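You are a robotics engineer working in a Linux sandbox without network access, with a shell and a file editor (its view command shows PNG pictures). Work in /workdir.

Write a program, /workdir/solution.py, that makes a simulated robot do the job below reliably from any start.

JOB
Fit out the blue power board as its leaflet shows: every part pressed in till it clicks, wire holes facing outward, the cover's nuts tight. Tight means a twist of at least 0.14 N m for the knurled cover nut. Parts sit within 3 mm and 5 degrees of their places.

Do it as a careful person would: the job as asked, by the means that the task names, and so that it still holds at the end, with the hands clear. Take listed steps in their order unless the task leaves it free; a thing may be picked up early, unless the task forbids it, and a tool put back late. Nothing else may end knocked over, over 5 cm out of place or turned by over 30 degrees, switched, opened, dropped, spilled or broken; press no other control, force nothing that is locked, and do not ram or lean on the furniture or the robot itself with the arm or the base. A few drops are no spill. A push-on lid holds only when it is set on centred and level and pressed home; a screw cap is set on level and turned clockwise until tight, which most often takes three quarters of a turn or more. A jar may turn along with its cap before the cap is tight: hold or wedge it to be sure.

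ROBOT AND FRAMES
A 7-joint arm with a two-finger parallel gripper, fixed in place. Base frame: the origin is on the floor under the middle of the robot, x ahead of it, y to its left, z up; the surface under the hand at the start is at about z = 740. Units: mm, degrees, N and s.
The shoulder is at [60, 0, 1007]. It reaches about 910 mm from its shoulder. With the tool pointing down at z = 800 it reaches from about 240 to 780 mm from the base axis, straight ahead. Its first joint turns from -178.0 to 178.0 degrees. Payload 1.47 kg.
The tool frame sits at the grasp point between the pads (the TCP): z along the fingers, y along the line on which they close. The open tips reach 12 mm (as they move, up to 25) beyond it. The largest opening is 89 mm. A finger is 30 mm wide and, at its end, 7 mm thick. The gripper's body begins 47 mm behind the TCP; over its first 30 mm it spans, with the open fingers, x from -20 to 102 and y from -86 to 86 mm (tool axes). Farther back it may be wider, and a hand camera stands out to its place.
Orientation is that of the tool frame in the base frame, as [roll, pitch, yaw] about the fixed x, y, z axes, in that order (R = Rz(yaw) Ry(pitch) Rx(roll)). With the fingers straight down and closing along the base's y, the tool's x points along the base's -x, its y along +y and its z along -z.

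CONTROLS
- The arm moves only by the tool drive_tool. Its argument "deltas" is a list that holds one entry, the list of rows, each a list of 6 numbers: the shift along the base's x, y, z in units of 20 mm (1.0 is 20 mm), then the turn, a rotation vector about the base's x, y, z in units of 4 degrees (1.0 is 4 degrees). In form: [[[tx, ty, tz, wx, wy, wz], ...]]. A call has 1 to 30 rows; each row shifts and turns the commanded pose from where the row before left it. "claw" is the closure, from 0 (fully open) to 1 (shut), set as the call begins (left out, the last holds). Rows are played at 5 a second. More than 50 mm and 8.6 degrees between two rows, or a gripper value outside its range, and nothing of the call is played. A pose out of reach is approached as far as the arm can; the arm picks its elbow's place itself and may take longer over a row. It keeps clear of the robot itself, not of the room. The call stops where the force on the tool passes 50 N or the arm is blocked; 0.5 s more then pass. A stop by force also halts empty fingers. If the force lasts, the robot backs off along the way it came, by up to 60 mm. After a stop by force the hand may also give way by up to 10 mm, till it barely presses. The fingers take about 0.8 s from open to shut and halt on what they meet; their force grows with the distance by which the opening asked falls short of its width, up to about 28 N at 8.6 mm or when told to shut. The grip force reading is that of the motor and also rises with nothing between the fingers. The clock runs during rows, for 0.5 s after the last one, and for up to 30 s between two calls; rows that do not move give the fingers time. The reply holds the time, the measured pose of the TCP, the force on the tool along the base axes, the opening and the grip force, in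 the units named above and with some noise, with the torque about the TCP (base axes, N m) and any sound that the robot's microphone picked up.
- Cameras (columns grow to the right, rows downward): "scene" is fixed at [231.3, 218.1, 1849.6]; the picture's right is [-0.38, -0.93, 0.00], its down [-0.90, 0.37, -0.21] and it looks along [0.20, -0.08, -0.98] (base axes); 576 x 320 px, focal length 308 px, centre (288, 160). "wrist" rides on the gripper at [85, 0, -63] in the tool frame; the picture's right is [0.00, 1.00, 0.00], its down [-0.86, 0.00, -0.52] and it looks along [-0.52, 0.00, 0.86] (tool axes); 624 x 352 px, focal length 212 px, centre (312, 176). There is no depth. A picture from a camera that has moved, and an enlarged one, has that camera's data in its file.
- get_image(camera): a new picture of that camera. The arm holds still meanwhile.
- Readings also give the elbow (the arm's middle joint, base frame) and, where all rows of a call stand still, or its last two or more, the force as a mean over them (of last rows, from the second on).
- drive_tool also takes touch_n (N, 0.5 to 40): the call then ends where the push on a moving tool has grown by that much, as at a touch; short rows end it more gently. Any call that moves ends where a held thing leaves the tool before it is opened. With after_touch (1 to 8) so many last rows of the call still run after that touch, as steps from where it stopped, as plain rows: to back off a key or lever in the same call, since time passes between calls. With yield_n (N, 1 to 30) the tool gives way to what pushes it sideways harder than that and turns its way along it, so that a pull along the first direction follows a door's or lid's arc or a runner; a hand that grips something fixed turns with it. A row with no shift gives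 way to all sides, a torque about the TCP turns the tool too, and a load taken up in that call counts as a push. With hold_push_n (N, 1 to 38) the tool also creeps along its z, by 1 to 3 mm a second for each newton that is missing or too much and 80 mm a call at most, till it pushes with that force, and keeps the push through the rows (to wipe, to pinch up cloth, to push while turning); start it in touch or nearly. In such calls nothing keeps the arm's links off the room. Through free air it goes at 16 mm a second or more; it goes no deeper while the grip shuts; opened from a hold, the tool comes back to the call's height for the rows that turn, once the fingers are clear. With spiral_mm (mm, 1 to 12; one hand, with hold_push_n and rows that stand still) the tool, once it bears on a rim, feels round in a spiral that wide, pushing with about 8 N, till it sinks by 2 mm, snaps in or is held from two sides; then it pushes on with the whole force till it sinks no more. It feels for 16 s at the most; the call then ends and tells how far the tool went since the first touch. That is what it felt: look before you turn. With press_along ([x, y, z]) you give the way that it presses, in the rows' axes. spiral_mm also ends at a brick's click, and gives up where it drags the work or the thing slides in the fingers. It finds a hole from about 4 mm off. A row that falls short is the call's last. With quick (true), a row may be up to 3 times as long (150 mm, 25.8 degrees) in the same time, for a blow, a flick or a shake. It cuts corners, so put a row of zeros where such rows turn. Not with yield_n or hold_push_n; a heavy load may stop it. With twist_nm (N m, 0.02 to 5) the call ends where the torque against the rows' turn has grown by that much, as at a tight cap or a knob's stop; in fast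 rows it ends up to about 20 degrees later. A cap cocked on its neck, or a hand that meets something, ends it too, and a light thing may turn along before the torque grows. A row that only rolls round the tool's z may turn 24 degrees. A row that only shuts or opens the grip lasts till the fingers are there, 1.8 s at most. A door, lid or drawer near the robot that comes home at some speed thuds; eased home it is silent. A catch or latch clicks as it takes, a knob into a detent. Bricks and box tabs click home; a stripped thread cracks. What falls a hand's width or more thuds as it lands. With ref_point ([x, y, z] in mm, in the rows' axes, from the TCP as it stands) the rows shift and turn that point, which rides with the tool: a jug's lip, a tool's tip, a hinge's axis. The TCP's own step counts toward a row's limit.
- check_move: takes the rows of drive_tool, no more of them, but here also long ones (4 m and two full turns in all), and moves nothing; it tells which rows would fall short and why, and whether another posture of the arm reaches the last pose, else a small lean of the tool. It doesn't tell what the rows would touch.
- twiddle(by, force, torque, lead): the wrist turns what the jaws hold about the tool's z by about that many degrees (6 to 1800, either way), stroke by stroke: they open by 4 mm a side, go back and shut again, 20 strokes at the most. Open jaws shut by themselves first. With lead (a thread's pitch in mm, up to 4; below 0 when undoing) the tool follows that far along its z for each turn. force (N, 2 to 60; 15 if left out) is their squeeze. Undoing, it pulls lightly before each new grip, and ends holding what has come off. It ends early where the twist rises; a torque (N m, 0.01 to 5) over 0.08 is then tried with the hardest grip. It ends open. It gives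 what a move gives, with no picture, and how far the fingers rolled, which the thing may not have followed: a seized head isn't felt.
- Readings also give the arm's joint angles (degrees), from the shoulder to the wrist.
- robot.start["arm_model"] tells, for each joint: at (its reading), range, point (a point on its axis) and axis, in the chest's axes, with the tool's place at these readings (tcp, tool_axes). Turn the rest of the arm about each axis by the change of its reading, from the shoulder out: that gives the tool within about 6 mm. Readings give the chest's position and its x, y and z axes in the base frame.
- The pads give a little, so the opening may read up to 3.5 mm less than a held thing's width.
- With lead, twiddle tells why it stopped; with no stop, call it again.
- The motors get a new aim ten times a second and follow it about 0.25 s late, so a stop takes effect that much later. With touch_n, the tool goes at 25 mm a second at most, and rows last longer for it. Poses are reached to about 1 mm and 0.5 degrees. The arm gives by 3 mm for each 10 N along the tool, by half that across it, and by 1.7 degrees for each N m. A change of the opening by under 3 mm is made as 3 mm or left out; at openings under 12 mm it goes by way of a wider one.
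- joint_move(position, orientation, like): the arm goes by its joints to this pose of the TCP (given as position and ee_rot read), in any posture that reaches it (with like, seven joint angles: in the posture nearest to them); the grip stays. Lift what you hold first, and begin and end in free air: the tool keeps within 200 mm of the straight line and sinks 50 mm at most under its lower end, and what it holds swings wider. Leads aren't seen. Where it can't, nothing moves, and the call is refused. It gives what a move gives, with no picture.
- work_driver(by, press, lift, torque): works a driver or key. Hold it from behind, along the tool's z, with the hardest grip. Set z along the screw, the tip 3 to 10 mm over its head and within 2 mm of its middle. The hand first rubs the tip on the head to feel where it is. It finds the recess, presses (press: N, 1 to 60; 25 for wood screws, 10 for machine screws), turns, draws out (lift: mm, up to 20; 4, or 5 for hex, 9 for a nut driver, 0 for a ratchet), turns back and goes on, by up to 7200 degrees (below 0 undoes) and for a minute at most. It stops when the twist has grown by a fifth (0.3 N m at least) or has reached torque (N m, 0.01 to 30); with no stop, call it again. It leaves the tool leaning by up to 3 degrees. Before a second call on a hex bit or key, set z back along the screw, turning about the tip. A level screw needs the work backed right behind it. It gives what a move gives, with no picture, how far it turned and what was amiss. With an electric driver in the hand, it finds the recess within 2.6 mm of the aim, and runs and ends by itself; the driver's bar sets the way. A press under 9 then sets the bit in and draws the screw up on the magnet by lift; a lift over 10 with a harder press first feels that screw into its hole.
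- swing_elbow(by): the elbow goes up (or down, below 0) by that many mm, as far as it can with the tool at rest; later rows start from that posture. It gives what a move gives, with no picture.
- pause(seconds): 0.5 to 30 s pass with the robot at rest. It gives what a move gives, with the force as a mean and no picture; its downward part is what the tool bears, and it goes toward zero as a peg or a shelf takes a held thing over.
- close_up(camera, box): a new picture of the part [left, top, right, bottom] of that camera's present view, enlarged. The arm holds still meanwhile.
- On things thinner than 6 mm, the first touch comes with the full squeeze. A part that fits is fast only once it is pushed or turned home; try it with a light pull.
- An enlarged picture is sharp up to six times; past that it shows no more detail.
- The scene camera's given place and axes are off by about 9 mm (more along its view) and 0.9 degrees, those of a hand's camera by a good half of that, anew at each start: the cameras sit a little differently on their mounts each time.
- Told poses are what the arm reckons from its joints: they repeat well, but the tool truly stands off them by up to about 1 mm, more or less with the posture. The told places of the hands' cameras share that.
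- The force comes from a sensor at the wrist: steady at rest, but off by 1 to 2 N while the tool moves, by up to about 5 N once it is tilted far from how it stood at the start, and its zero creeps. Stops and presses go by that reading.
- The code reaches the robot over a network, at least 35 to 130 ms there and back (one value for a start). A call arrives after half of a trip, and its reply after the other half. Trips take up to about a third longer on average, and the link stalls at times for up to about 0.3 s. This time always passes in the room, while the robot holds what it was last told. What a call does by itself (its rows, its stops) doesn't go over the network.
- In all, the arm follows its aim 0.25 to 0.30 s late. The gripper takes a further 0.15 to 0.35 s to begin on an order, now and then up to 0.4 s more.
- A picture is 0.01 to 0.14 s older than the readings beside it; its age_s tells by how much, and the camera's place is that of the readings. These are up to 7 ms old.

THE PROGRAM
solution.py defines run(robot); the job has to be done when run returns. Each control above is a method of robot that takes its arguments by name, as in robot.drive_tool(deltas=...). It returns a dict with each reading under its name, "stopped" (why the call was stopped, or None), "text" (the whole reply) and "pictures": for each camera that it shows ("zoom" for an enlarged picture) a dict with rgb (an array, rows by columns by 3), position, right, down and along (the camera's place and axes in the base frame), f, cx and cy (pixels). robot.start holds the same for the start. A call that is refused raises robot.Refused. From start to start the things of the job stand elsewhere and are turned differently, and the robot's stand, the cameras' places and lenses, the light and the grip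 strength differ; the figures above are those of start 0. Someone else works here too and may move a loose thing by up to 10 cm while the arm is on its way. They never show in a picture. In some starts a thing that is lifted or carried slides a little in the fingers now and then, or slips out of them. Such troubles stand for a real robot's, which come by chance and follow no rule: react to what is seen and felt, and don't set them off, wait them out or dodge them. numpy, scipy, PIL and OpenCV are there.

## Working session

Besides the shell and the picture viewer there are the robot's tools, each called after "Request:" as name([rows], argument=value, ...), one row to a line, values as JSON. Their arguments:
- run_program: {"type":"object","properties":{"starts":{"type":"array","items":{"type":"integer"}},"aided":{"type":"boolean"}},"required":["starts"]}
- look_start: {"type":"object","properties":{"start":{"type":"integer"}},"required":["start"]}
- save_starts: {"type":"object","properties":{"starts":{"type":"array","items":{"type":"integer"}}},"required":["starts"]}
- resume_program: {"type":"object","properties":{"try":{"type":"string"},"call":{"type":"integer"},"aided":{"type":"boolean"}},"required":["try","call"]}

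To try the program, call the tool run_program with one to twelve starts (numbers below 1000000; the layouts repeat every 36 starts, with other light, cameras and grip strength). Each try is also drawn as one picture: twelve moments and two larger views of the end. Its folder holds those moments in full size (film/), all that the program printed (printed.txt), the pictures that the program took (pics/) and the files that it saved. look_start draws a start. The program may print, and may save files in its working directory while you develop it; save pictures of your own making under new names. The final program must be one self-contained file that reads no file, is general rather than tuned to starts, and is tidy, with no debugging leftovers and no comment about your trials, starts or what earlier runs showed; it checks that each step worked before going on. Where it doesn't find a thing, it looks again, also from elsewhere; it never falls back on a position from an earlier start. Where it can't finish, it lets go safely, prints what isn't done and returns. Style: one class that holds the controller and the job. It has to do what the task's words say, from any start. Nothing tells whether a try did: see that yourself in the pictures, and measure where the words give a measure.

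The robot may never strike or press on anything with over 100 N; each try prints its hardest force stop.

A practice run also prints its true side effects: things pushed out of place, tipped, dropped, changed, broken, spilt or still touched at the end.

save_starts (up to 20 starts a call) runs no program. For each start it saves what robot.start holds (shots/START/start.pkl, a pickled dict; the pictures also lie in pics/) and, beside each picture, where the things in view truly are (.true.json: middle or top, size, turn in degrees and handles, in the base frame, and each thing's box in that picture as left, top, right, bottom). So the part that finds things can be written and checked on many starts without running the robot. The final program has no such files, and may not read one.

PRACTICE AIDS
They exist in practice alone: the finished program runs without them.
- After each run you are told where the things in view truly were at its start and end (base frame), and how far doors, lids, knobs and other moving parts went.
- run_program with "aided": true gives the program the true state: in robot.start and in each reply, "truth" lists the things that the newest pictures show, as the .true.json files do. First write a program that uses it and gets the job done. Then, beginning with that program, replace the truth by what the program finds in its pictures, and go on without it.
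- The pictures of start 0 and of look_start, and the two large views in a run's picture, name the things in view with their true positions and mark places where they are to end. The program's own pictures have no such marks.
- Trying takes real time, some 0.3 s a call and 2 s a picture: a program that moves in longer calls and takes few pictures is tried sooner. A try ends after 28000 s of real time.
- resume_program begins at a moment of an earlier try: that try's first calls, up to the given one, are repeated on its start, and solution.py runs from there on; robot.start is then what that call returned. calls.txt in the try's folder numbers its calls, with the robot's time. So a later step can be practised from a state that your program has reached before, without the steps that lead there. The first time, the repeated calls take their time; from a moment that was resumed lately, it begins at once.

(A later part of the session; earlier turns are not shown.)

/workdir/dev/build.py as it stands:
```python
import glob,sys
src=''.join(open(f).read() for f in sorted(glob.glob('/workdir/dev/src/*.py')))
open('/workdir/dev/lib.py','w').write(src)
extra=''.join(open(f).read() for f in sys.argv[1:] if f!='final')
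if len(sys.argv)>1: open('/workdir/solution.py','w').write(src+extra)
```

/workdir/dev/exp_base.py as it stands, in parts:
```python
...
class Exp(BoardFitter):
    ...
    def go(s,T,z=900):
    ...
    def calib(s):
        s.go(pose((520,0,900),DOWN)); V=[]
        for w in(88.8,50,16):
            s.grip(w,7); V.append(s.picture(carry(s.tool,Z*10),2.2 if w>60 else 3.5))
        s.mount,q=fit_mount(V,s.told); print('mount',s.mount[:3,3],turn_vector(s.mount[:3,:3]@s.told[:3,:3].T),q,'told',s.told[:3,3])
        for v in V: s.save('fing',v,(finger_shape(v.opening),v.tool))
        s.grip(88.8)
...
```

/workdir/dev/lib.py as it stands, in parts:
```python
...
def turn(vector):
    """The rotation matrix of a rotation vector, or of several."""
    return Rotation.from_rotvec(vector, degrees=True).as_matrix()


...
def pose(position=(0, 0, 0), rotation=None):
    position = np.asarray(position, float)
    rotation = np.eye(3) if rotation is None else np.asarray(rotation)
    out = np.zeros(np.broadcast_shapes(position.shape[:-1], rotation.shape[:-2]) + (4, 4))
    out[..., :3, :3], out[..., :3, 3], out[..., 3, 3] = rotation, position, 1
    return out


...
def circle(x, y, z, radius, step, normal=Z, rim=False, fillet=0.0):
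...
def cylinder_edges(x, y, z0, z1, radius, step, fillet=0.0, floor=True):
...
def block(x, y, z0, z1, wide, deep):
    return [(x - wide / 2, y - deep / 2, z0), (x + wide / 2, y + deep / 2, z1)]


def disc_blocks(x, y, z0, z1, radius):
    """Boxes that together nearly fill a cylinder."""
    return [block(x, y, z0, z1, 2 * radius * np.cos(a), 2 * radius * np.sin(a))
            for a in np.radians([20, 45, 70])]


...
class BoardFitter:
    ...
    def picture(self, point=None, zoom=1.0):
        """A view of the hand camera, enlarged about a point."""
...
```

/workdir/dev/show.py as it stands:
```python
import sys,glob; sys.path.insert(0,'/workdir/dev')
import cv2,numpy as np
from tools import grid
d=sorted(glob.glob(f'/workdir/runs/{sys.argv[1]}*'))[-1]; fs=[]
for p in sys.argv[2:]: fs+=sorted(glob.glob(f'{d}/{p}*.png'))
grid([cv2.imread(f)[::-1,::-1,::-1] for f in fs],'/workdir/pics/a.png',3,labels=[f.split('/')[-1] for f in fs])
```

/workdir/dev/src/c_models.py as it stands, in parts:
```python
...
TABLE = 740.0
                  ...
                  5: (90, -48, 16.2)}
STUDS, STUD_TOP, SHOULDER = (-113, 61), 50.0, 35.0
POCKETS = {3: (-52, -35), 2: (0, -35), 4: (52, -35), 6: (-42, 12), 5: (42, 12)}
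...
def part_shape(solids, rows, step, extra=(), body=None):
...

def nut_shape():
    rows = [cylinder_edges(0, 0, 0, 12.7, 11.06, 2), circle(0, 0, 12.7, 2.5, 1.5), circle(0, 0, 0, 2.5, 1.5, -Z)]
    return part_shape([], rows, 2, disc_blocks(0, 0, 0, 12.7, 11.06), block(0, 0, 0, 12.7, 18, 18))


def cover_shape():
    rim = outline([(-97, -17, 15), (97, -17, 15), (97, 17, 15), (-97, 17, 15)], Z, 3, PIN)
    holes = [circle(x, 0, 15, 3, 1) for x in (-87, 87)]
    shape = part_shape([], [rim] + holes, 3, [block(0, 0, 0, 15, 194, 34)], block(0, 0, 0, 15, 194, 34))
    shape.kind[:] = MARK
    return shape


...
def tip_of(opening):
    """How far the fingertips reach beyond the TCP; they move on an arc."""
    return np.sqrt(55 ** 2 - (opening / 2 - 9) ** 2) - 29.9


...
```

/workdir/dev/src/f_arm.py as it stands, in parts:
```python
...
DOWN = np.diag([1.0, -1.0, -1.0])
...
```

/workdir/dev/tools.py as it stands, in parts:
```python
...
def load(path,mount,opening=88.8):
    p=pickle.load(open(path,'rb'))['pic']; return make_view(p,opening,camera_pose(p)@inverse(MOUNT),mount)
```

```bash
cd /workdir && grep -v '^ \[' runs/012_start36/printed.txt | sed 's/np.float64//g; s/stopped in row.*//' | grep -v '^down\|^lift\|^  at\|^open\|^there\|^low hand' | cut -c1-260 | head -100
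```

```text
mount [ 84.54   5.07 -64.94] [-0.07 -0.17 -0.05] 0.9540950754009874 told [ 86.    0.3 -64.7]
board [544.51  52.84 740.49] -88.80426045800999 [-0.  0.  1.] [[ 0.36 -0.37  0.  ]
find [[64.62, 0.8], [64.37, 0.85], [1.2, 0.31]] [ 451.9  -309.1   743.06] low 740.701517401938 up [1.   0.   0.07] yaw -28.213278856558052 [[ 0.16 -0.15 -0.01]
roll ik [-50.27  40.93   0.03 149.51 -22.1  -65.71  -4.54] [ True  True]
shut 46.6 [ 437.  -301.7  768.8] F [-0.24  0.82 -0.32] w 19.1 28.0 | None []
inhand [-0.38 -0.21  1.1 ] [-0.64 10.11  0.35] ((65.46447856747272), (0.7866523771990809))
inhand [-0.4  -0.03  0.52] [-0.17  0.88 -0.08] ((66.14642433075952), (0.8280308414043961))
set 58.2 [ 564.7 -248.5  775.4] F [-0.9  0.6 -0.1] w 19.1 27.8 | 
   pose [ 0.63 -0.17  2.72] [-0.03  0.29  0.09]
find [[51.7, 0.74], [28.88, 0.54], [15.93, 0.46]] [ 596.39 -247.46  755.36] low 747.2957476395997 up [-0.55  0.01  0.84] yaw 0.0821011266136778 [[-0.1   0.2  -0.1 ]
shut 86.9 [ 598.5 -247.7  783. ] F [-1.78  0.2   2.4 ] w 5.8 26.6 | None []
inhand [ 0.24 -0.36  0.36] [-2.2   0.64  2.02] ((35.8381193989722), (0.7155144195183509))
hover [0.05 0.01 0.07] board [-0.12 -0.25 -0.2 ] -0.07707616431427766
   touch [-0.89  0.3   1.77] [-0.1 -0.3  0.4]
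   push 8.3:3 8.2:5 7.1:6 6.3:7 6.2:10 6.2:12 6.2:15 6.1:19 6.1:20 6.0:22 5.8:24 5.1:25 1.4:24['heard: snap'] end [-1.77  0.98  1.39] [-2.19  0.65 24.28]
   relax [ 2.22  1.43 -0.31]
seated [-0.38  0.04  0.33] ((39.040026217449636), (0.6634447685399988))
   push 0.7:5 0.6:11 0.4:15 0.1:19 0.0:24 -0.1:28 -0.2:33 -0.3:38 end [-0.59  0.77 -0.28] [-7.19 -2.06 37.52]
   relax [-0.19 -0.56  5.39]
find [[51.32, 0.69], [48.01, 0.66], [5.77, 0.35]] [ 356.52 -324.73  742.99] low 740.5525713555008 up [ 1.   -0.    0.05] yaw 135.27375170236365 [[-0.01 -0.03  0.04]
roll ik [-47.62  65.98  -0.    55.33  -0.02 115.62 179.8 ] [False False]
find [[78.63, 0.6], [59.06, 0.53], [51.97, 0.5]] [345.28 166.11 754.07] low 739.9332661512194 up [ 1.   -0.    0.02] yaw -25.86348950689096 [[ 0.11 -0.17  0.06]
roll ik [ 66.32  13.19   0.01 154.29 -76.86  61.06 165.68] [ True  True]
shut 178.9 [327.6 175.6 773.1] F [-0.26  0.67  0.47] w 28.1 27.5 | None []
inhand [0.82 0.27 0.01] [-0.68  1.47 -0.35] ((80.3204922976618), (0.7935239149028561))
inhand [-0.01  0.06  0.04] [-0.18  0.13 -0.18] ((76.13411764638295), (0.7678010146097481))
set 191.0 [354.4 149.1 778.5] F [ 0.  -0.7 -0.2] w 28.1 27.2 | 
   pose [0.62 0.42 0.14] [-0.11 -0.06 -0.27]
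find [[92.88, 0.72], [51.49, 0.54], [50.29, 0.53]] [344.79 166.2  758.  ] low 739.6965690037555 up [-0.02 -0.01  1.  ] yaw -62.85207275711278 [[ 0.09 -0.24  0.15]
shut 216.7 [344.1 166.4 780.7] F [-0.01 -0.07  0.34] w 28.1 28.2 | None []
inhand [ 0.65 -0.21  0.92] [-1.31  1.99 -0.16] ((121.60821156023862), (0.8410316256227309))
hover [ 0.2   0.02 -0.07] board [-0.18 -0.01 -0.03] -0.0585408414490729
   touch [ 0.1   0.78 -1.64] [ 1.  -0.1  0.3]
   push 9.2:1 8.0:3 7.2:4 6.2:6 5.9:7 5.2:10 4.8:12 4.5:14 4.2:15 1.4:13['heard: snap'] end [0.25 0.63 1.36] [-0.93 -0.26 13.39]
   relax [ 3.74 -0.08  1.26]
seated [ 0.06 -0.07  1.38] ((123.85957419971936), (0.8724584118559715))
   push 2.3:5 2.3:10 1.9:14 1.6:18 1.5:22 1.2:27 1.1:31 1.2:35 1.1:39 end [ 0.56 -0.42  1.07] [-6.95 -1.76 38.58]
   relax [ 0.08 -0.92  5.35]
find [[106.09, 0.72], [81.84, 0.63], [81.61, 0.63]] [540.31 404.24 754.35] low 739.9404270314545 up [ 1.   -0.01 -0.02] yaw 19.32494679882641 [[ 0.24 -0.27  0.04]
roll ik [ 40.66  58.55   0.18  60.89  -1.28 457.17 178.69] [False False]
ik? [[-12.58 -34.55  -0.   176.68   1.53  16.68  -2.64]]
find [[80.82, 0.73], [41.74, 0.51], [10.76, 0.38]] [380.05 -75.85 747.89] low 740.2425647717871 up [ 0.    1.   -0.01] yaw -160.42382302009085 [[ 0.22 -0.06 -0.16]
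roll ik [ 24.26  14.6    0.01 155.16 -79.64  61.98 168.29] [ True  True]
shut 302.9 [373.6 -54.8 768.6] F [0.37 0.51 1.27] w 29.2 28.0 | None []
inhand [ 2.07 -0.33 -1.46] [0.31 1.07 0.05] ((65.20784592166618), (0.831441280278931))
inhand [ 0.3   0.01 -0.14] [0.24 0.23 0.48] ((65.94326942411435), (0.8374349518066779))
set 315.1 [376.2 -94.5 772.4] F [-0.4 -0.9 -0.2] w 29.2 27.7 | 
   pose [-0.21  0.31  0.24] [ 0.22  0.04 -0.07]
ik? [[-12.61 -35.62  -0.   176.43   1.47  18.    -2.59]]
find [[49.28, 0.65], [24.85, 0.48], [19.94, 0.37]] [380.49 -72.23 750.83] low 739.4710617029406 up [-0.03 -0.02  1.  ] yaw -14.991335033605504 [[ 0.12  0.05 -0.17]
shut 340.9 [380.9 -72.3 777.5] F [ 0.1  -0.31  0.36] w 29.2 27.8 | None []
inhand [-0.19  0.21  1.01] [-0.9   1.86  0.34] ((51.812751547520726), (0.6254569781536667))
hover [-0.03  0.03 -0.09] board [-0.16 -0.24 -0.06] -0.10172931668599006
   touch [-0.27  0.45 -1.9 ] [0.8 0.2 0.3]
   push 4.8:-0 2.8:0 1.9:1 1.8:5 1.7:9 1.7:10 1.7:15 1.6:16 0.8:18['heard: snap'] end [-0.05  0.75  0.8 ] [-2.76  0.68 18.  ]
   relax [3.35 0.01 1.61]
seated [ 0.03  0.09 -1.06] ((61.717466602565935), (0.687672524591039))
   push 1.7:7 1.6:12 1.6:18 1.6:23 1.5:28 1.5:33 1.5:38 end [0.15 0.33 1.48] [-6.99  0.91 37.62]
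   relax [ 0.42 -0.2   4.09]
cover 411.1 [664.9  75.6 767.2] F [-0.09 -0.04  0.04] w 33.8 28.4 | None []
cover down 420.5 [544.3  78.1 804.3] F [ 0.1  0.1 -0.5] w 33.8 28.0 | None []
[-25.94   0.39  36.52]
cover down 421.9 [544.4  78.1 796.3] F [-0.4  0.2 -0.3] w 33.8 28.2 | None []
[-25.9    0.53  28.52]
cover down 423.3 [544.4  78.2 789.4] F [-0.2  0.1  0.9] w 33.8 27.7 | None []
[-25.88   0.53  21.61]
cover down 424.4 [544.4  78.1 789.4] F [-0.1  0.2  0.9] w 33.8 27.3 | 
[-25.78   0.48  21.61]
find [[51.17, 0.73], [50.37, 0.73], [49.91, 0.72]] [437.79  58.73 747.22] low 740.7426375687552 up [0.01 0.01 1.  ] yaw -32.81526276448894 [[ 0.31 -0.31 -0.  ]
shut 456.3 [438.3  58.9 767.6] F [-0.2  -0.07  0.22] w 20.5 27.5 | None []
inhand [-0.27 -0.05  0.07] [-0.4  -0.27 -0.  ] ((27.31135768453892), (0.6092689593291208))
nut touch 468.4 [542.7 165.6 808.9] F [-0.7  0.2  0.7] w 20.5 28.3 | 
[-112.88   -0.14   40.31]
tw 531.9 [541.8 165.8 805.3] F [-0.47  0.24  0.06] w 31.3 0.0 | None ['fingers rolled: 1070.0', 'strokes: 7']
[-112.97    0.11   36.7 ] [-0.05, -0.04, 0.0] ['stopped', 'text', 'clock', 'position', 'ee_rot', 'wrist_force', 'mean force', 'ft_torque', 'grip_width', 'gripper_force', 'joint angles', 'elbow', 'chest position', 'chest axes', 'fingers rolled', 'strokes', 'pic
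tw 592.7 [542.5 165.4 803.5] F [-0.74 -0.1  -0.26] w 31.3 0.0 | None ['fingers rolled: 900.0', 'strokes: 6']
[-112.91    0.94   34.91] [-0.01, -0.14, 0.0] ['stopped', 'text', 'clock', 'position', 'ee_rot', 'wrist_force', 'mean force', 'ft_torque', 'grip_width', 'gripper_force', 'joint angles', 'elbow', 'chest position', 'chest axes', 'fingers rolled', 'strokes', 'pic
tw 636.9 [542.5 165.4 802.5] F [-0.84 -0.13 -0.16] w 31.7 0.1 | the twist at the wrist rose to the torque asked for ['fingers rolled: 205.0', 'strokes: 5', 'stopped: the twist at the wrist rose to the torque asked for']
[-112.76   -0.54   33.92] [0.04, -0.13, -0.01] ['stopped', 'text', 'clock', 'position', 'ee_rot', 'wrist_force', 'mean force', 'ft_torque', 'grip_width', 'gripper_force', 'joint angles', 'elbow', 'chest position', 'chest axes', 'fingers rolled', 'strokes', 'pi
find [[51.11, 0.73], [50.53, 0.73], [50.33, 0.73]] [ 421.05 -210.76  747.1 ] low 740.6904610833831 up [0. 0. 1.] yaw -122.40384512547826 [[ 0.09 -0.08 -0.01]
shut 664.8 [ 420.9 -210.9  768.3] F [-0.66  0.01  0.11] w 22.0 27.5 | None []
inhand [-0.79  0.12  0.68] [-0.51 -0.46  0.32] ((43.16597303626871), (0.6412764584141389))
nut touch 676.1 [546.6  -8.2 817.5] F [-1.2 -0.1  0.2] w 22.0 28.2 | 
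[60.78  0.24 48.27]
tw 738.6 [546.7  -9.  814.9] F [-0.68  0.29 -0.3 ] w 33.8 0.0 | None ['fingers rolled: 1090.0', 'strokes: 7']
[61.65  1.38 45.67] [-0.01, -0.06, -0.01] ['stopped', 'text', 'clock', 'position', 'ee_rot', 'wrist_force', 'mean force', 'ft_torque', 'grip_width', 'gripper_force', 'joint angles', 'elbow', 'chest position', 'chest axes', 'fingers rolled', 'strokes', 'picture
tw 798.9 [546.4  -9.  812.4] F [-0.26  0.13 -0.99] w 32.8 0.0 | None ['fingers rolled: 880.0', 'strokes: 6']
[61.4   1.22 43.17] [-0.05, -0.06, 0.0] ['stopped', 'text', 'clock', 'position', 'ee_rot', 'wrist_force', 'mean force', 'ft_torque', 'grip_width', 'gripper_force', 'joint angles', 'elbow', 'chest position', 'chest axes', 'fingers rolled', 'strokes', 'pictures'
tw 843.2 [546.1  -9.  811.2] F [-0.7   0.1  -0.31] w 33.5 0.1 | the twist at the wrist rose to the torque asked for ['fingers rolled: 393.0', 'strokes: 5', 'stopped: the twist at the wrist rose to the torque asked for']
[60.89 -0.   41.98] [0.0, -0.08, -0.01] ['stopped', 'text', 'clock', 'position', 'ee_rot', 'wrist_force', 'mean force', 'ft_torque', 'grip_width', 'gripper_force', 'joint angles', 'elbow', 'chest position', 'chest axes', 'fingers rolled', 'strokes', 'pictures'
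```

```bash
cd /workdir && python3 dev/show.py 012 'x*nut' 'x*coverho' 'x*coveron' 'x*coverhand'; grep -h nut shots/*/pics/*.true.json | head -0; python3 - <<'E'
import json,glob,collections
S=collections.Counter()
for f in glob.glob('/workdir/shots/*/pics/*.true.json'):
    for t in json.load(open(f))['things']:
        if 'nut' in t['name']: S[(tuple(t['size']),t['tilt'],tuple(t['foot_top_z']))]+=1
print(S)
E
```

```text
Counter()
```

View /workdir/pics/a.png

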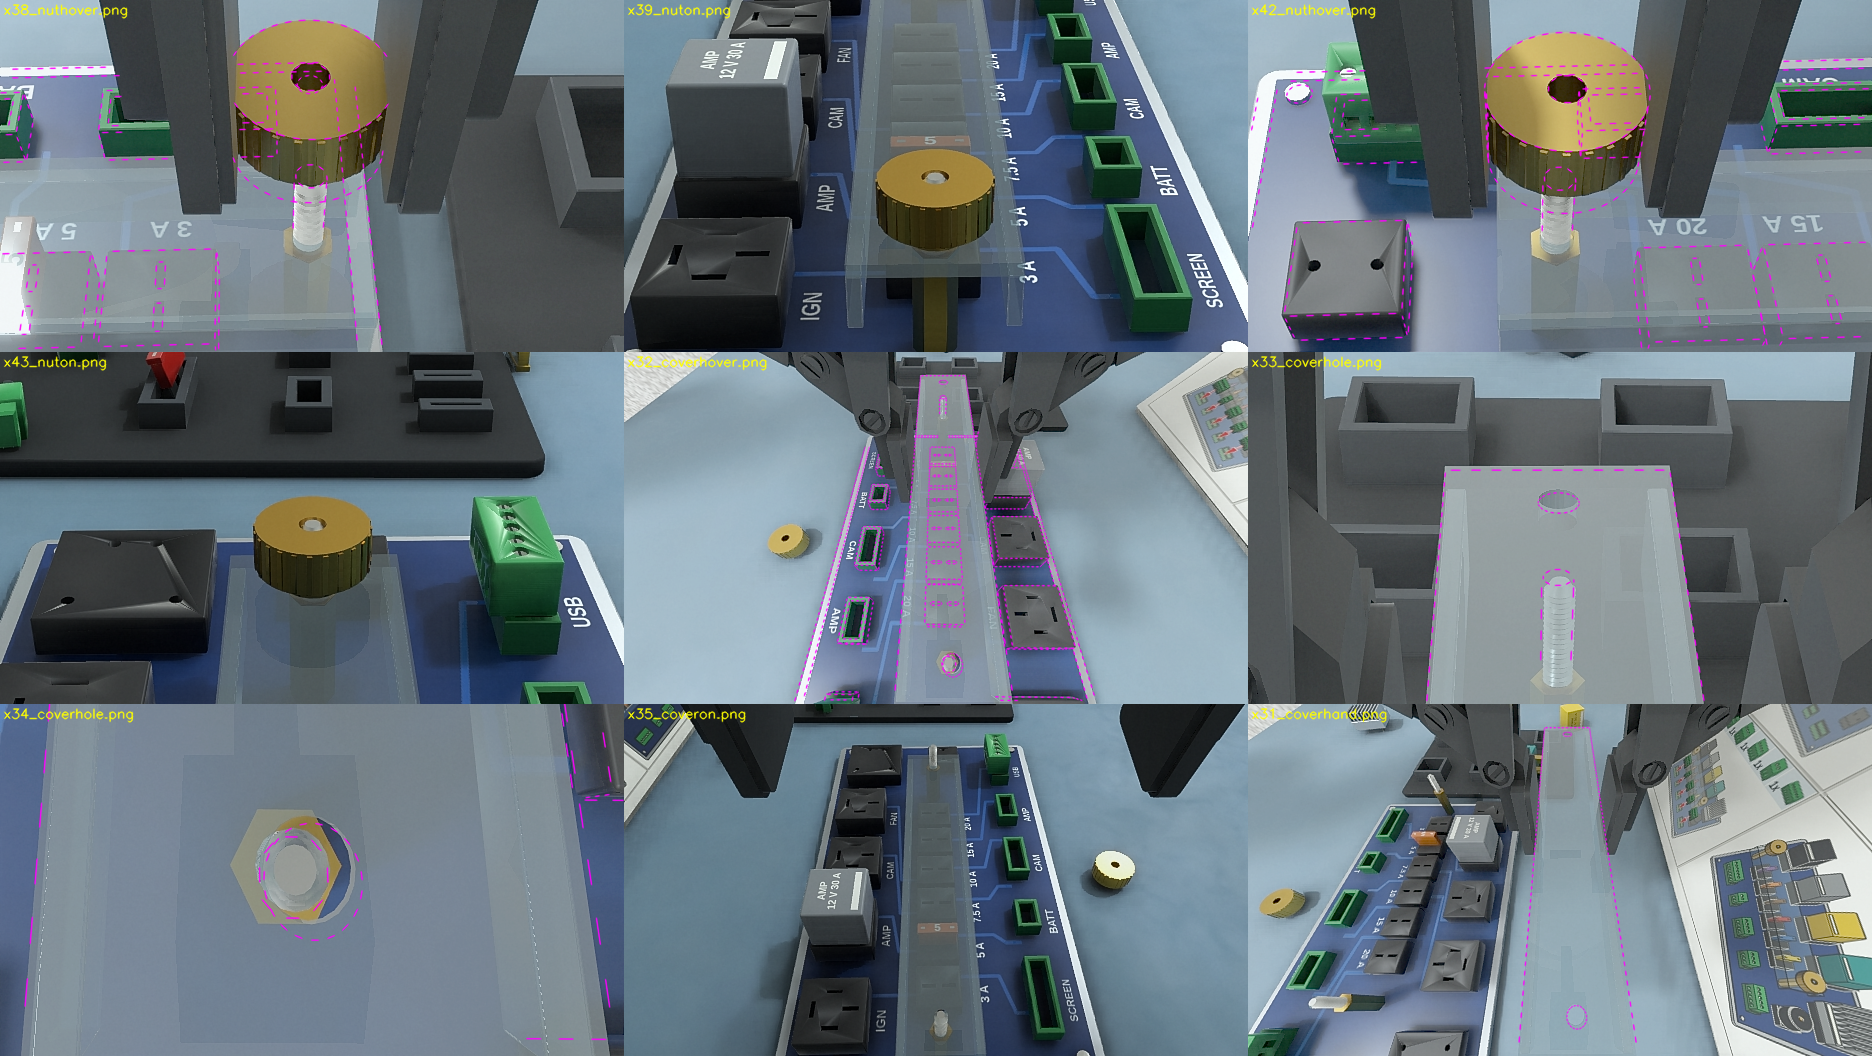

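```bash
cd /workdir && df -h . | tail -1 && du -sh runs
python3 - <<'E'
s=open('/workdir/dev/src/c_models.py').read()
a=s.index('def nut_shape'); b=s.index('def cover_shape')
s=s[:a]+'''def nut_shape():
    rows = [cylinder_edges(0, 0, 3.4, 12.4, 11.06, 2), circle(0, 0, 12.4, 2.5, 1.5), circle(0, 0, 0, 2.5, 1.5, -Z),
            cylinder_edges(0, 0, 0, 3.4, 5.5, 2)]
    return part_shape([], rows, 2, disc_blocks(0, 0, 3.4, 12.4, 11.06) + disc_blocks(0, 0, 0, 3.4, 5.5),
                      block(0, 0, 3.4, 12.4, 18, 18))


'''+s[b:]
s=s.replace('50.0, 35.0','50.0, 33.6')
open('/workdir/dev/src/c_models.py','w').write(s)
s=open('/workdir/dev/src/f_arm.py').read()
s+='''def viewing_pose(mount, eye, point, yaw):
    """The tool's pose, with its camera side toward that bearing, that has the camera look at a point."""
    back = (eye - point) @ turn(Z * yaw)
    rotation = turn(Z * yaw) @ turn(Y * np.clip(np.degrees(np.arctan2(back[0], back[2])) - 26, -42, 45)) @ DOWN
    return pose(eye - rotation @ mount[:3, 3], rotation)


def survey_stations():
    """Camera places and the points that they look at, to and fro over the table."""
    rings = [(340, 420, (-50, -25, 0, 25, 50)), (490, 500, (46, 23, 0, -23, -46)),
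             (630, 560, (-45, -27, -9, 9, 27, 45)), (780, 600, (36, 18, 0, -18, -36))]
    for reach, stand, bearings in rings:
        for bearing in bearings:
            way = turn(Z * bearing)[:, 0]
            eye = way * stand + Z * (TABLE + 335)
            eye[1] = np.clip(eye[1], -350, 350)
            yield eye, way * reach + Z * TABLE, bearing


'''
open('/workdir/dev/src/f_arm.py','w').write(s)
E
cat > dev/exp1.py <<'E'
def pack(v): return dict(png=cv2.imencode('.png',v.rgb)[1],tool=v.tool,camera=v.camera,f=v.f,centre=v.centre,opening=v.opening)
def run(robot):
    s=Exp(robot); truth={}
    def learn(r):
        for t in r.get('truth',[]) or []: truth[(t['name'],round(t['centre'][0]/8),round(t['centre'][1]/8)) if 'nut' in t['name'] else t['name']]=t
    learn(robot.start); cu=robot.close_up
    def close_up(**k): r=cu(**k); learn(r); return r
    s.robot=Record(close_up=close_up,**{k:getattr(robot,k) for k in('drive_tool','joint_move','get_image','Refused')})
    s.save=lambda *a:None
    s.calib(); V=[]
    for eye,point,yaw in survey_stations():
        s.go(viewing_pose(s.mount,eye,point,yaw)); V.append(pack(s.picture(point,2)))
    pickle.dump(dict(views=V,truth=list(truth.values()),mount=s.mount),open('survey.pkl','wb')); print(len(truth))
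E
python3 dev/build.py dev/exp_base.py dev/exp1.py
```

```text
/dev/vda        252G  1.8G   80G   3% /
288M	runs
```

Request:
run_program(starts=[0,1], aided=true)

```text
start 0: the program crashed; ended at 15 s after 10 calls; force stops 0; side effects: none; picture: runs/013_start0/film.png
truly, at the start (base frame, mm): blue power board middle [545.0, 53.0, 765.0], turned -89.0 degrees; clear fuse cover middle [665.0, 76.0, 747.0], turned -89.0 degrees; black relay middle [540.0, 404.0, 754.0], turned -136.0 degrees; grey relay middle [345.0, 166.0, 754.0], turned -28.0 degrees; yellow relay middle [668.0, 371.0, 754.0], turned 118.0 degrees; teal relay middle [620.0, 232.0, 761.0], turned 169.0 degrees; purple blade fuse middle [356.0, -325.0, 742.0], turned 132.0 degrees; orange blade fuse middle [452.0, -309.0, 742.0], turned -26.0 degrees; brown blade fuse middle [744.0, -298.0, 742.0], turned -75.0 degrees; red blade fuse middle [595.0, -173.0, 756.0], turned -12.0 degrees; blue blade fuse middle [673.0, -306.0, 742.0], turned 130.0 degrees; yellow blade fuse middle [469.0, -217.0, 749.0], turned -178.0 degrees; finned converter module middle [367.0, 362.0, 754.0], turned -167.0 degrees; round alarm buzzer middle [697.0, -76.0, 751.0], turned -34.0 degrees; six pole terminal middle [798.0, -312.0, 747.0], turned -86.0 degrees; two pole terminal middle [645.0, -138.0, 753.0], turned 113.0 degrees
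truly, at the end (base frame, mm): blue power board middle [545.0, 53.0, 765.0], turned -89.0 degrees; clear fuse cover middle [665.0, 76.0, 747.0], turned -89.0 degrees; black relay middle [540.0, 404.0, 754.0], turned -136.0 degrees; grey relay middle [345.0, 166.0, 754.0], turned -28.0 degrees; yellow relay middle [668.0, 371.0, 754.0], turned 118.0 degrees; teal relay middle [620.0, 232.0, 761.0], turned 169.0 degrees; purple blade fuse middle [356.0, -325.0, 742.0], turned 132.0 degrees; orange blade fuse middle [452.0, -309.0, 742.0], turned -26.0 degrees; yellow blade fuse middle [469.0, -217.0, 749.0], turned -178.0 degrees; finned converter module middle [367.0, 362.0, 754.0], turned -167.0 degrees; round alarm buzzer middle [697.0, -76.0, 751.0], turned -34.0 degrees; six pole terminal middle [798.0, -312.0, 747.0], turned -86.0 degrees; four pole terminal middle [633.0, -215.0, 753.0], turned 108.0 degrees; three pole terminal middle [722.0, -164.0, 747.0], turned -77.0 degrees; five pole terminal middle [380.0, -76.0, 747.0], turned -160.0 degrees; knurled cover nut middle [438.0, 59.0, 746.0], turned -15.0 degrees
mount [ 90.26   3.71 -75.73] [-0.5  -0.51  0.55] 0.9721070558636222 told [ 85.7   0.3 -63.1]
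refused it found no way there; nothing moved [-27.3 -18.4   5.  140.7   0.7  54.4  -4.9] [-58.98 -43.16  -0.01 154.22   2.33  56.55 -10.04]
Traceback (most recent call last):
  File "solution.py", line 942, in run
    s.go(viewing_pose(s.mount,eye,point,yaw)); V.append(pack(s.picture(point,2)))
    ~~~~^^^^^^^^^^^^^^^^^^^^^^^^^^^^^^^^^^^^^
  File "solution.py", line 832, in go
    try: s.swing(H if k==len(r)-1 else forward(s.arm,j[None])[0][0],j)
         ~~~~~~~^^^^^^^^^^^^^^^^^^^^^^^^^^^^^^^^^^^^^^^^^^^^^^^^^^^^^^
  File "solution.py", line 795, in swing
    return self.note(self.robot.joint_move(position=target[:3, 3].tolist(), orientation=angles.tolist(),
                     ~~~~~~~~~~~~~~~~~~~~~^^^^^^^^^^^^^^^^^^^^^^^^^^^^^^^^^^^^^^^^^^^^^^^^^^^^^^^^^^^^^^
Refused: it found no way there; nothing moved

start 1: the program crashed; ended at 18 s after 13 calls; force stops 0; side effects: none; picture: runs/013_start1/film.png
truly, at the start (base frame, mm): blue power board middle [560.0, -6.0, 765.0], turned -93.0 degrees; clear fuse cover middle [673.0, -12.0, 747.0], turned -90.0 degrees; black relay middle [438.0, 292.0, 754.0], turned 172.0 degrees; grey relay middle [418.0, 87.0, 754.0], turned -159.0 degrees; yellow relay middle [654.0, 399.0, 754.0], turned -87.0 degrees; teal relay middle [626.0, 269.0, 764.0], turned 157.0 degrees; purple blade fuse middle [720.0, -180.0, 742.0], turned 140.0 degrees; orange blade fuse middle [747.0, -276.0, 742.0], turned -131.0 degrees; brown blade fuse middle [627.0, -239.0, 748.0], turned -143.0 degrees; red blade fuse middle [318.0, -198.0, 742.0], turned 162.0 degrees; blue blade fuse middle [430.0, -194.0, 742.0], turned 15.0 degrees; yellow blade fuse middle [553.0, -278.0, 748.0], turned -169.0 degrees;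 finned converter module middle [719.0, 230.0, 754.0], turned -177.0 degrees; round alarm buzzer middle [724.0, -129.0, 751.0], turned -110.0 degrees; six pole terminal middle [300.0, -120.0, 747.0], turned 81.0 degrees; two pole terminal middle [410.0, -358.0, 747.0], turned -165.0 degrees
truly, at the end (base frame, mm): blue power board middle [560.0, -6.0, 765.0], turned -93.0 degrees; clear fuse cover middle [673.0, -12.0, 747.0], turned -90.0 degrees; black relay middle [438.0, 292.0, 754.0], turned 172.0 degrees; grey relay middle [418.0, 87.0, 754.0], turned -159.0 degrees; purple blade fuse middle [720.0, -180.0, 742.0], turned 140.0 degrees; orange blade fuse middle [747.0, -276.0, 742.0], turned -131.0 degrees; brown blade fuse middle [627.0, -239.0, 748.0], turned -143.0 degrees; red blade fuse middle [318.0, -198.0, 742.0], turned 162.0 degrees; blue blade fuse middle [430.0, -194.0, 742.0], turned 15.0 degrees; yellow blade fuse middle [553.0, -278.0, 748.0], turned -169.0 degrees; finned converter module middle [719.0, 230.0, 754.0], turned -177.0 degrees; round alarm buzzer middle [724.0, -129.0, 751.0], turned -110.0 degrees; six pole terminal middle [300.0, -120.0, 747.0], turned 81.0 degrees; two pole terminal middle [410.0, -358.0, 747.0], turned -165.0 degrees; four pole terminal middle [583.0, -358.0, 748.0], turned -132.0 degrees; three pole terminal middle [452.0, -69.0, 747.0], turned 70.0 degrees
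mount [ 81.46  -1.6  -62.58] [-0.53 -0.36  0.54] 0.94515236645955 told [ 86.5    0.45 -64.9 ]
refused it found no way there; nothing moved [-19.5 -18.5  -4.7 139.8   1.4  55.   -5.6] [-59.92 -42.07  -0.01 151.16   2.5   58.53 -10.98]
Traceback (most recent call last):
  File "solution.py", line 942, in run
    s.go(viewing_pose(s.mount,eye,point,yaw)); V.append(pack(s.picture(point,2)))
    ~~~~^^^^^^^^^^^^^^^^^^^^^^^^^^^^^^^^^^^^^
  File "solution.py", line 832, in go
    try: s.swing(H if k==len(r)-1 else forward(s.arm,j[None])[0][0],j)
         ~~~~~~~^^^^^^^^^^^^^^^^^^^^^^^^^^^^^^^^^^^^^^^^^^^^^^^^^^^^^^
  File "solution.py", line 795, in swing
    return self.note(self.robot.joint_move(position=target[:3, 3].tolist(), orientation=angles.tolist(),
                     ~~~~~~~~~~~~~~~~~~~~~^^^^^^^^^^^^^^^^^^^^^^^^^^^^^^^^^^^^^^^^^^^^^^^^^^^^^^^^^^^^^^
Refused: it found no way there; nothing moved
```

```bash
cd /workdir && ls -la dev dev/src && wc -l dev/src/*.py dev/*.py
```

```text
dev:
total 132
drwxr-xr-x 3 agent agent  4096 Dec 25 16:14 .
drwxr-xr-x 7 agent agent  4096 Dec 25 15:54 ..
-rw-r--r-- 1 agent agent  3046 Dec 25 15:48 ba0.py
-rw-r--r-- 1 agent agent  2673 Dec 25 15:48 ba1.py
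-rw-r--r-- 1 agent agent  2398 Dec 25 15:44 base0.py
-rw-r--r-- 1 agent agent   275 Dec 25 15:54 build.py
-rw-r--r-- 1 agent agent   842 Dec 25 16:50 exp1.py
-rw-r--r-- 1 agent agent  9279 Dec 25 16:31 exp_base.py
-rw-r--r-- 1 agent agent  2245 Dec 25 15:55 fit_board.py
-rw-r--r-- 1 agent agent  1579 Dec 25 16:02 fit_fing.py
-rw-r--r-- 1 agent agent  4293 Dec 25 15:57 fit_parts.py
-rw-r--r-- 1 agent agent  2162 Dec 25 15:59 fit_trays.py
-rw-r--r-- 1 agent agent   184 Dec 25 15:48 h0.npy
-rw-r--r-- 1 agent agent  2054 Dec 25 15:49 h1.pkl
-rw-r--r-- 1 agent agent 38613 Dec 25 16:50 lib.py
-rw-r--r-- 1 agent agent   840 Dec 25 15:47 mont.py
-rw-r--r-- 1 agent agent   256 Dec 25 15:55 mount0.npy
-rw-r--r-- 1 agent agent   796 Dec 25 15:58 ortho.py
-rw-r--r-- 1 agent agent   335 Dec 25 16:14 show.py
drwxr-xr-x 2 agent agent  4096 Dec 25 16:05 src
-rw-r--r-- 1 agent agent  3969 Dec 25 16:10 tools.py

dev/src:
total 60
drwxr-xr-x 2 agent agent 4096 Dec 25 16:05 .
drwxr-xr-x 3 agent agent 4096 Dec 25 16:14 ..
-rw-r--r-- 1 agent agent 2259 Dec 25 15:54 a_geom.py
-rw-r--r-- 1 agent agent 5509 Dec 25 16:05 b_shape.py
-rw-r--r-- 1 agent agent 8540 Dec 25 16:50 c_models.py
-rw-r--r-- 1 agent agent 7986 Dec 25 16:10 d_view.py
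-rw-r--r-- 1 agent agent 5908 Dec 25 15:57 e_search.py
-rw-r--r-- 1 agent agent 4957 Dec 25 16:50 f_arm.py
-rw-r--r-- 1 agent agent 3454 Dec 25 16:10 m_control.py
    78 dev/src/a_geom.py
   118 dev/src/b_shape.py
   162 dev/src/c_models.py
   155 dev/src/d_view.py
   121 dev/src/e_search.py
   104 dev/src/f_arm.py
    76 dev/src/m_control.py
    50 dev/ba0.py
    37 dev/ba1.py
    48 dev/base0.py
     5 dev/build.py
    13 dev/exp1.py
   116 dev/exp_base.py
    30 dev/fit_board.py
    28 dev/fit_fing.py
    54 dev/fit_parts.py
    29 dev/fit_trays.py
   814 dev/lib.py
    16 dev/mont.py
    13 dev/ortho.py
     6 dev/show.py
    53 dev/tools.py
  2126 total
```

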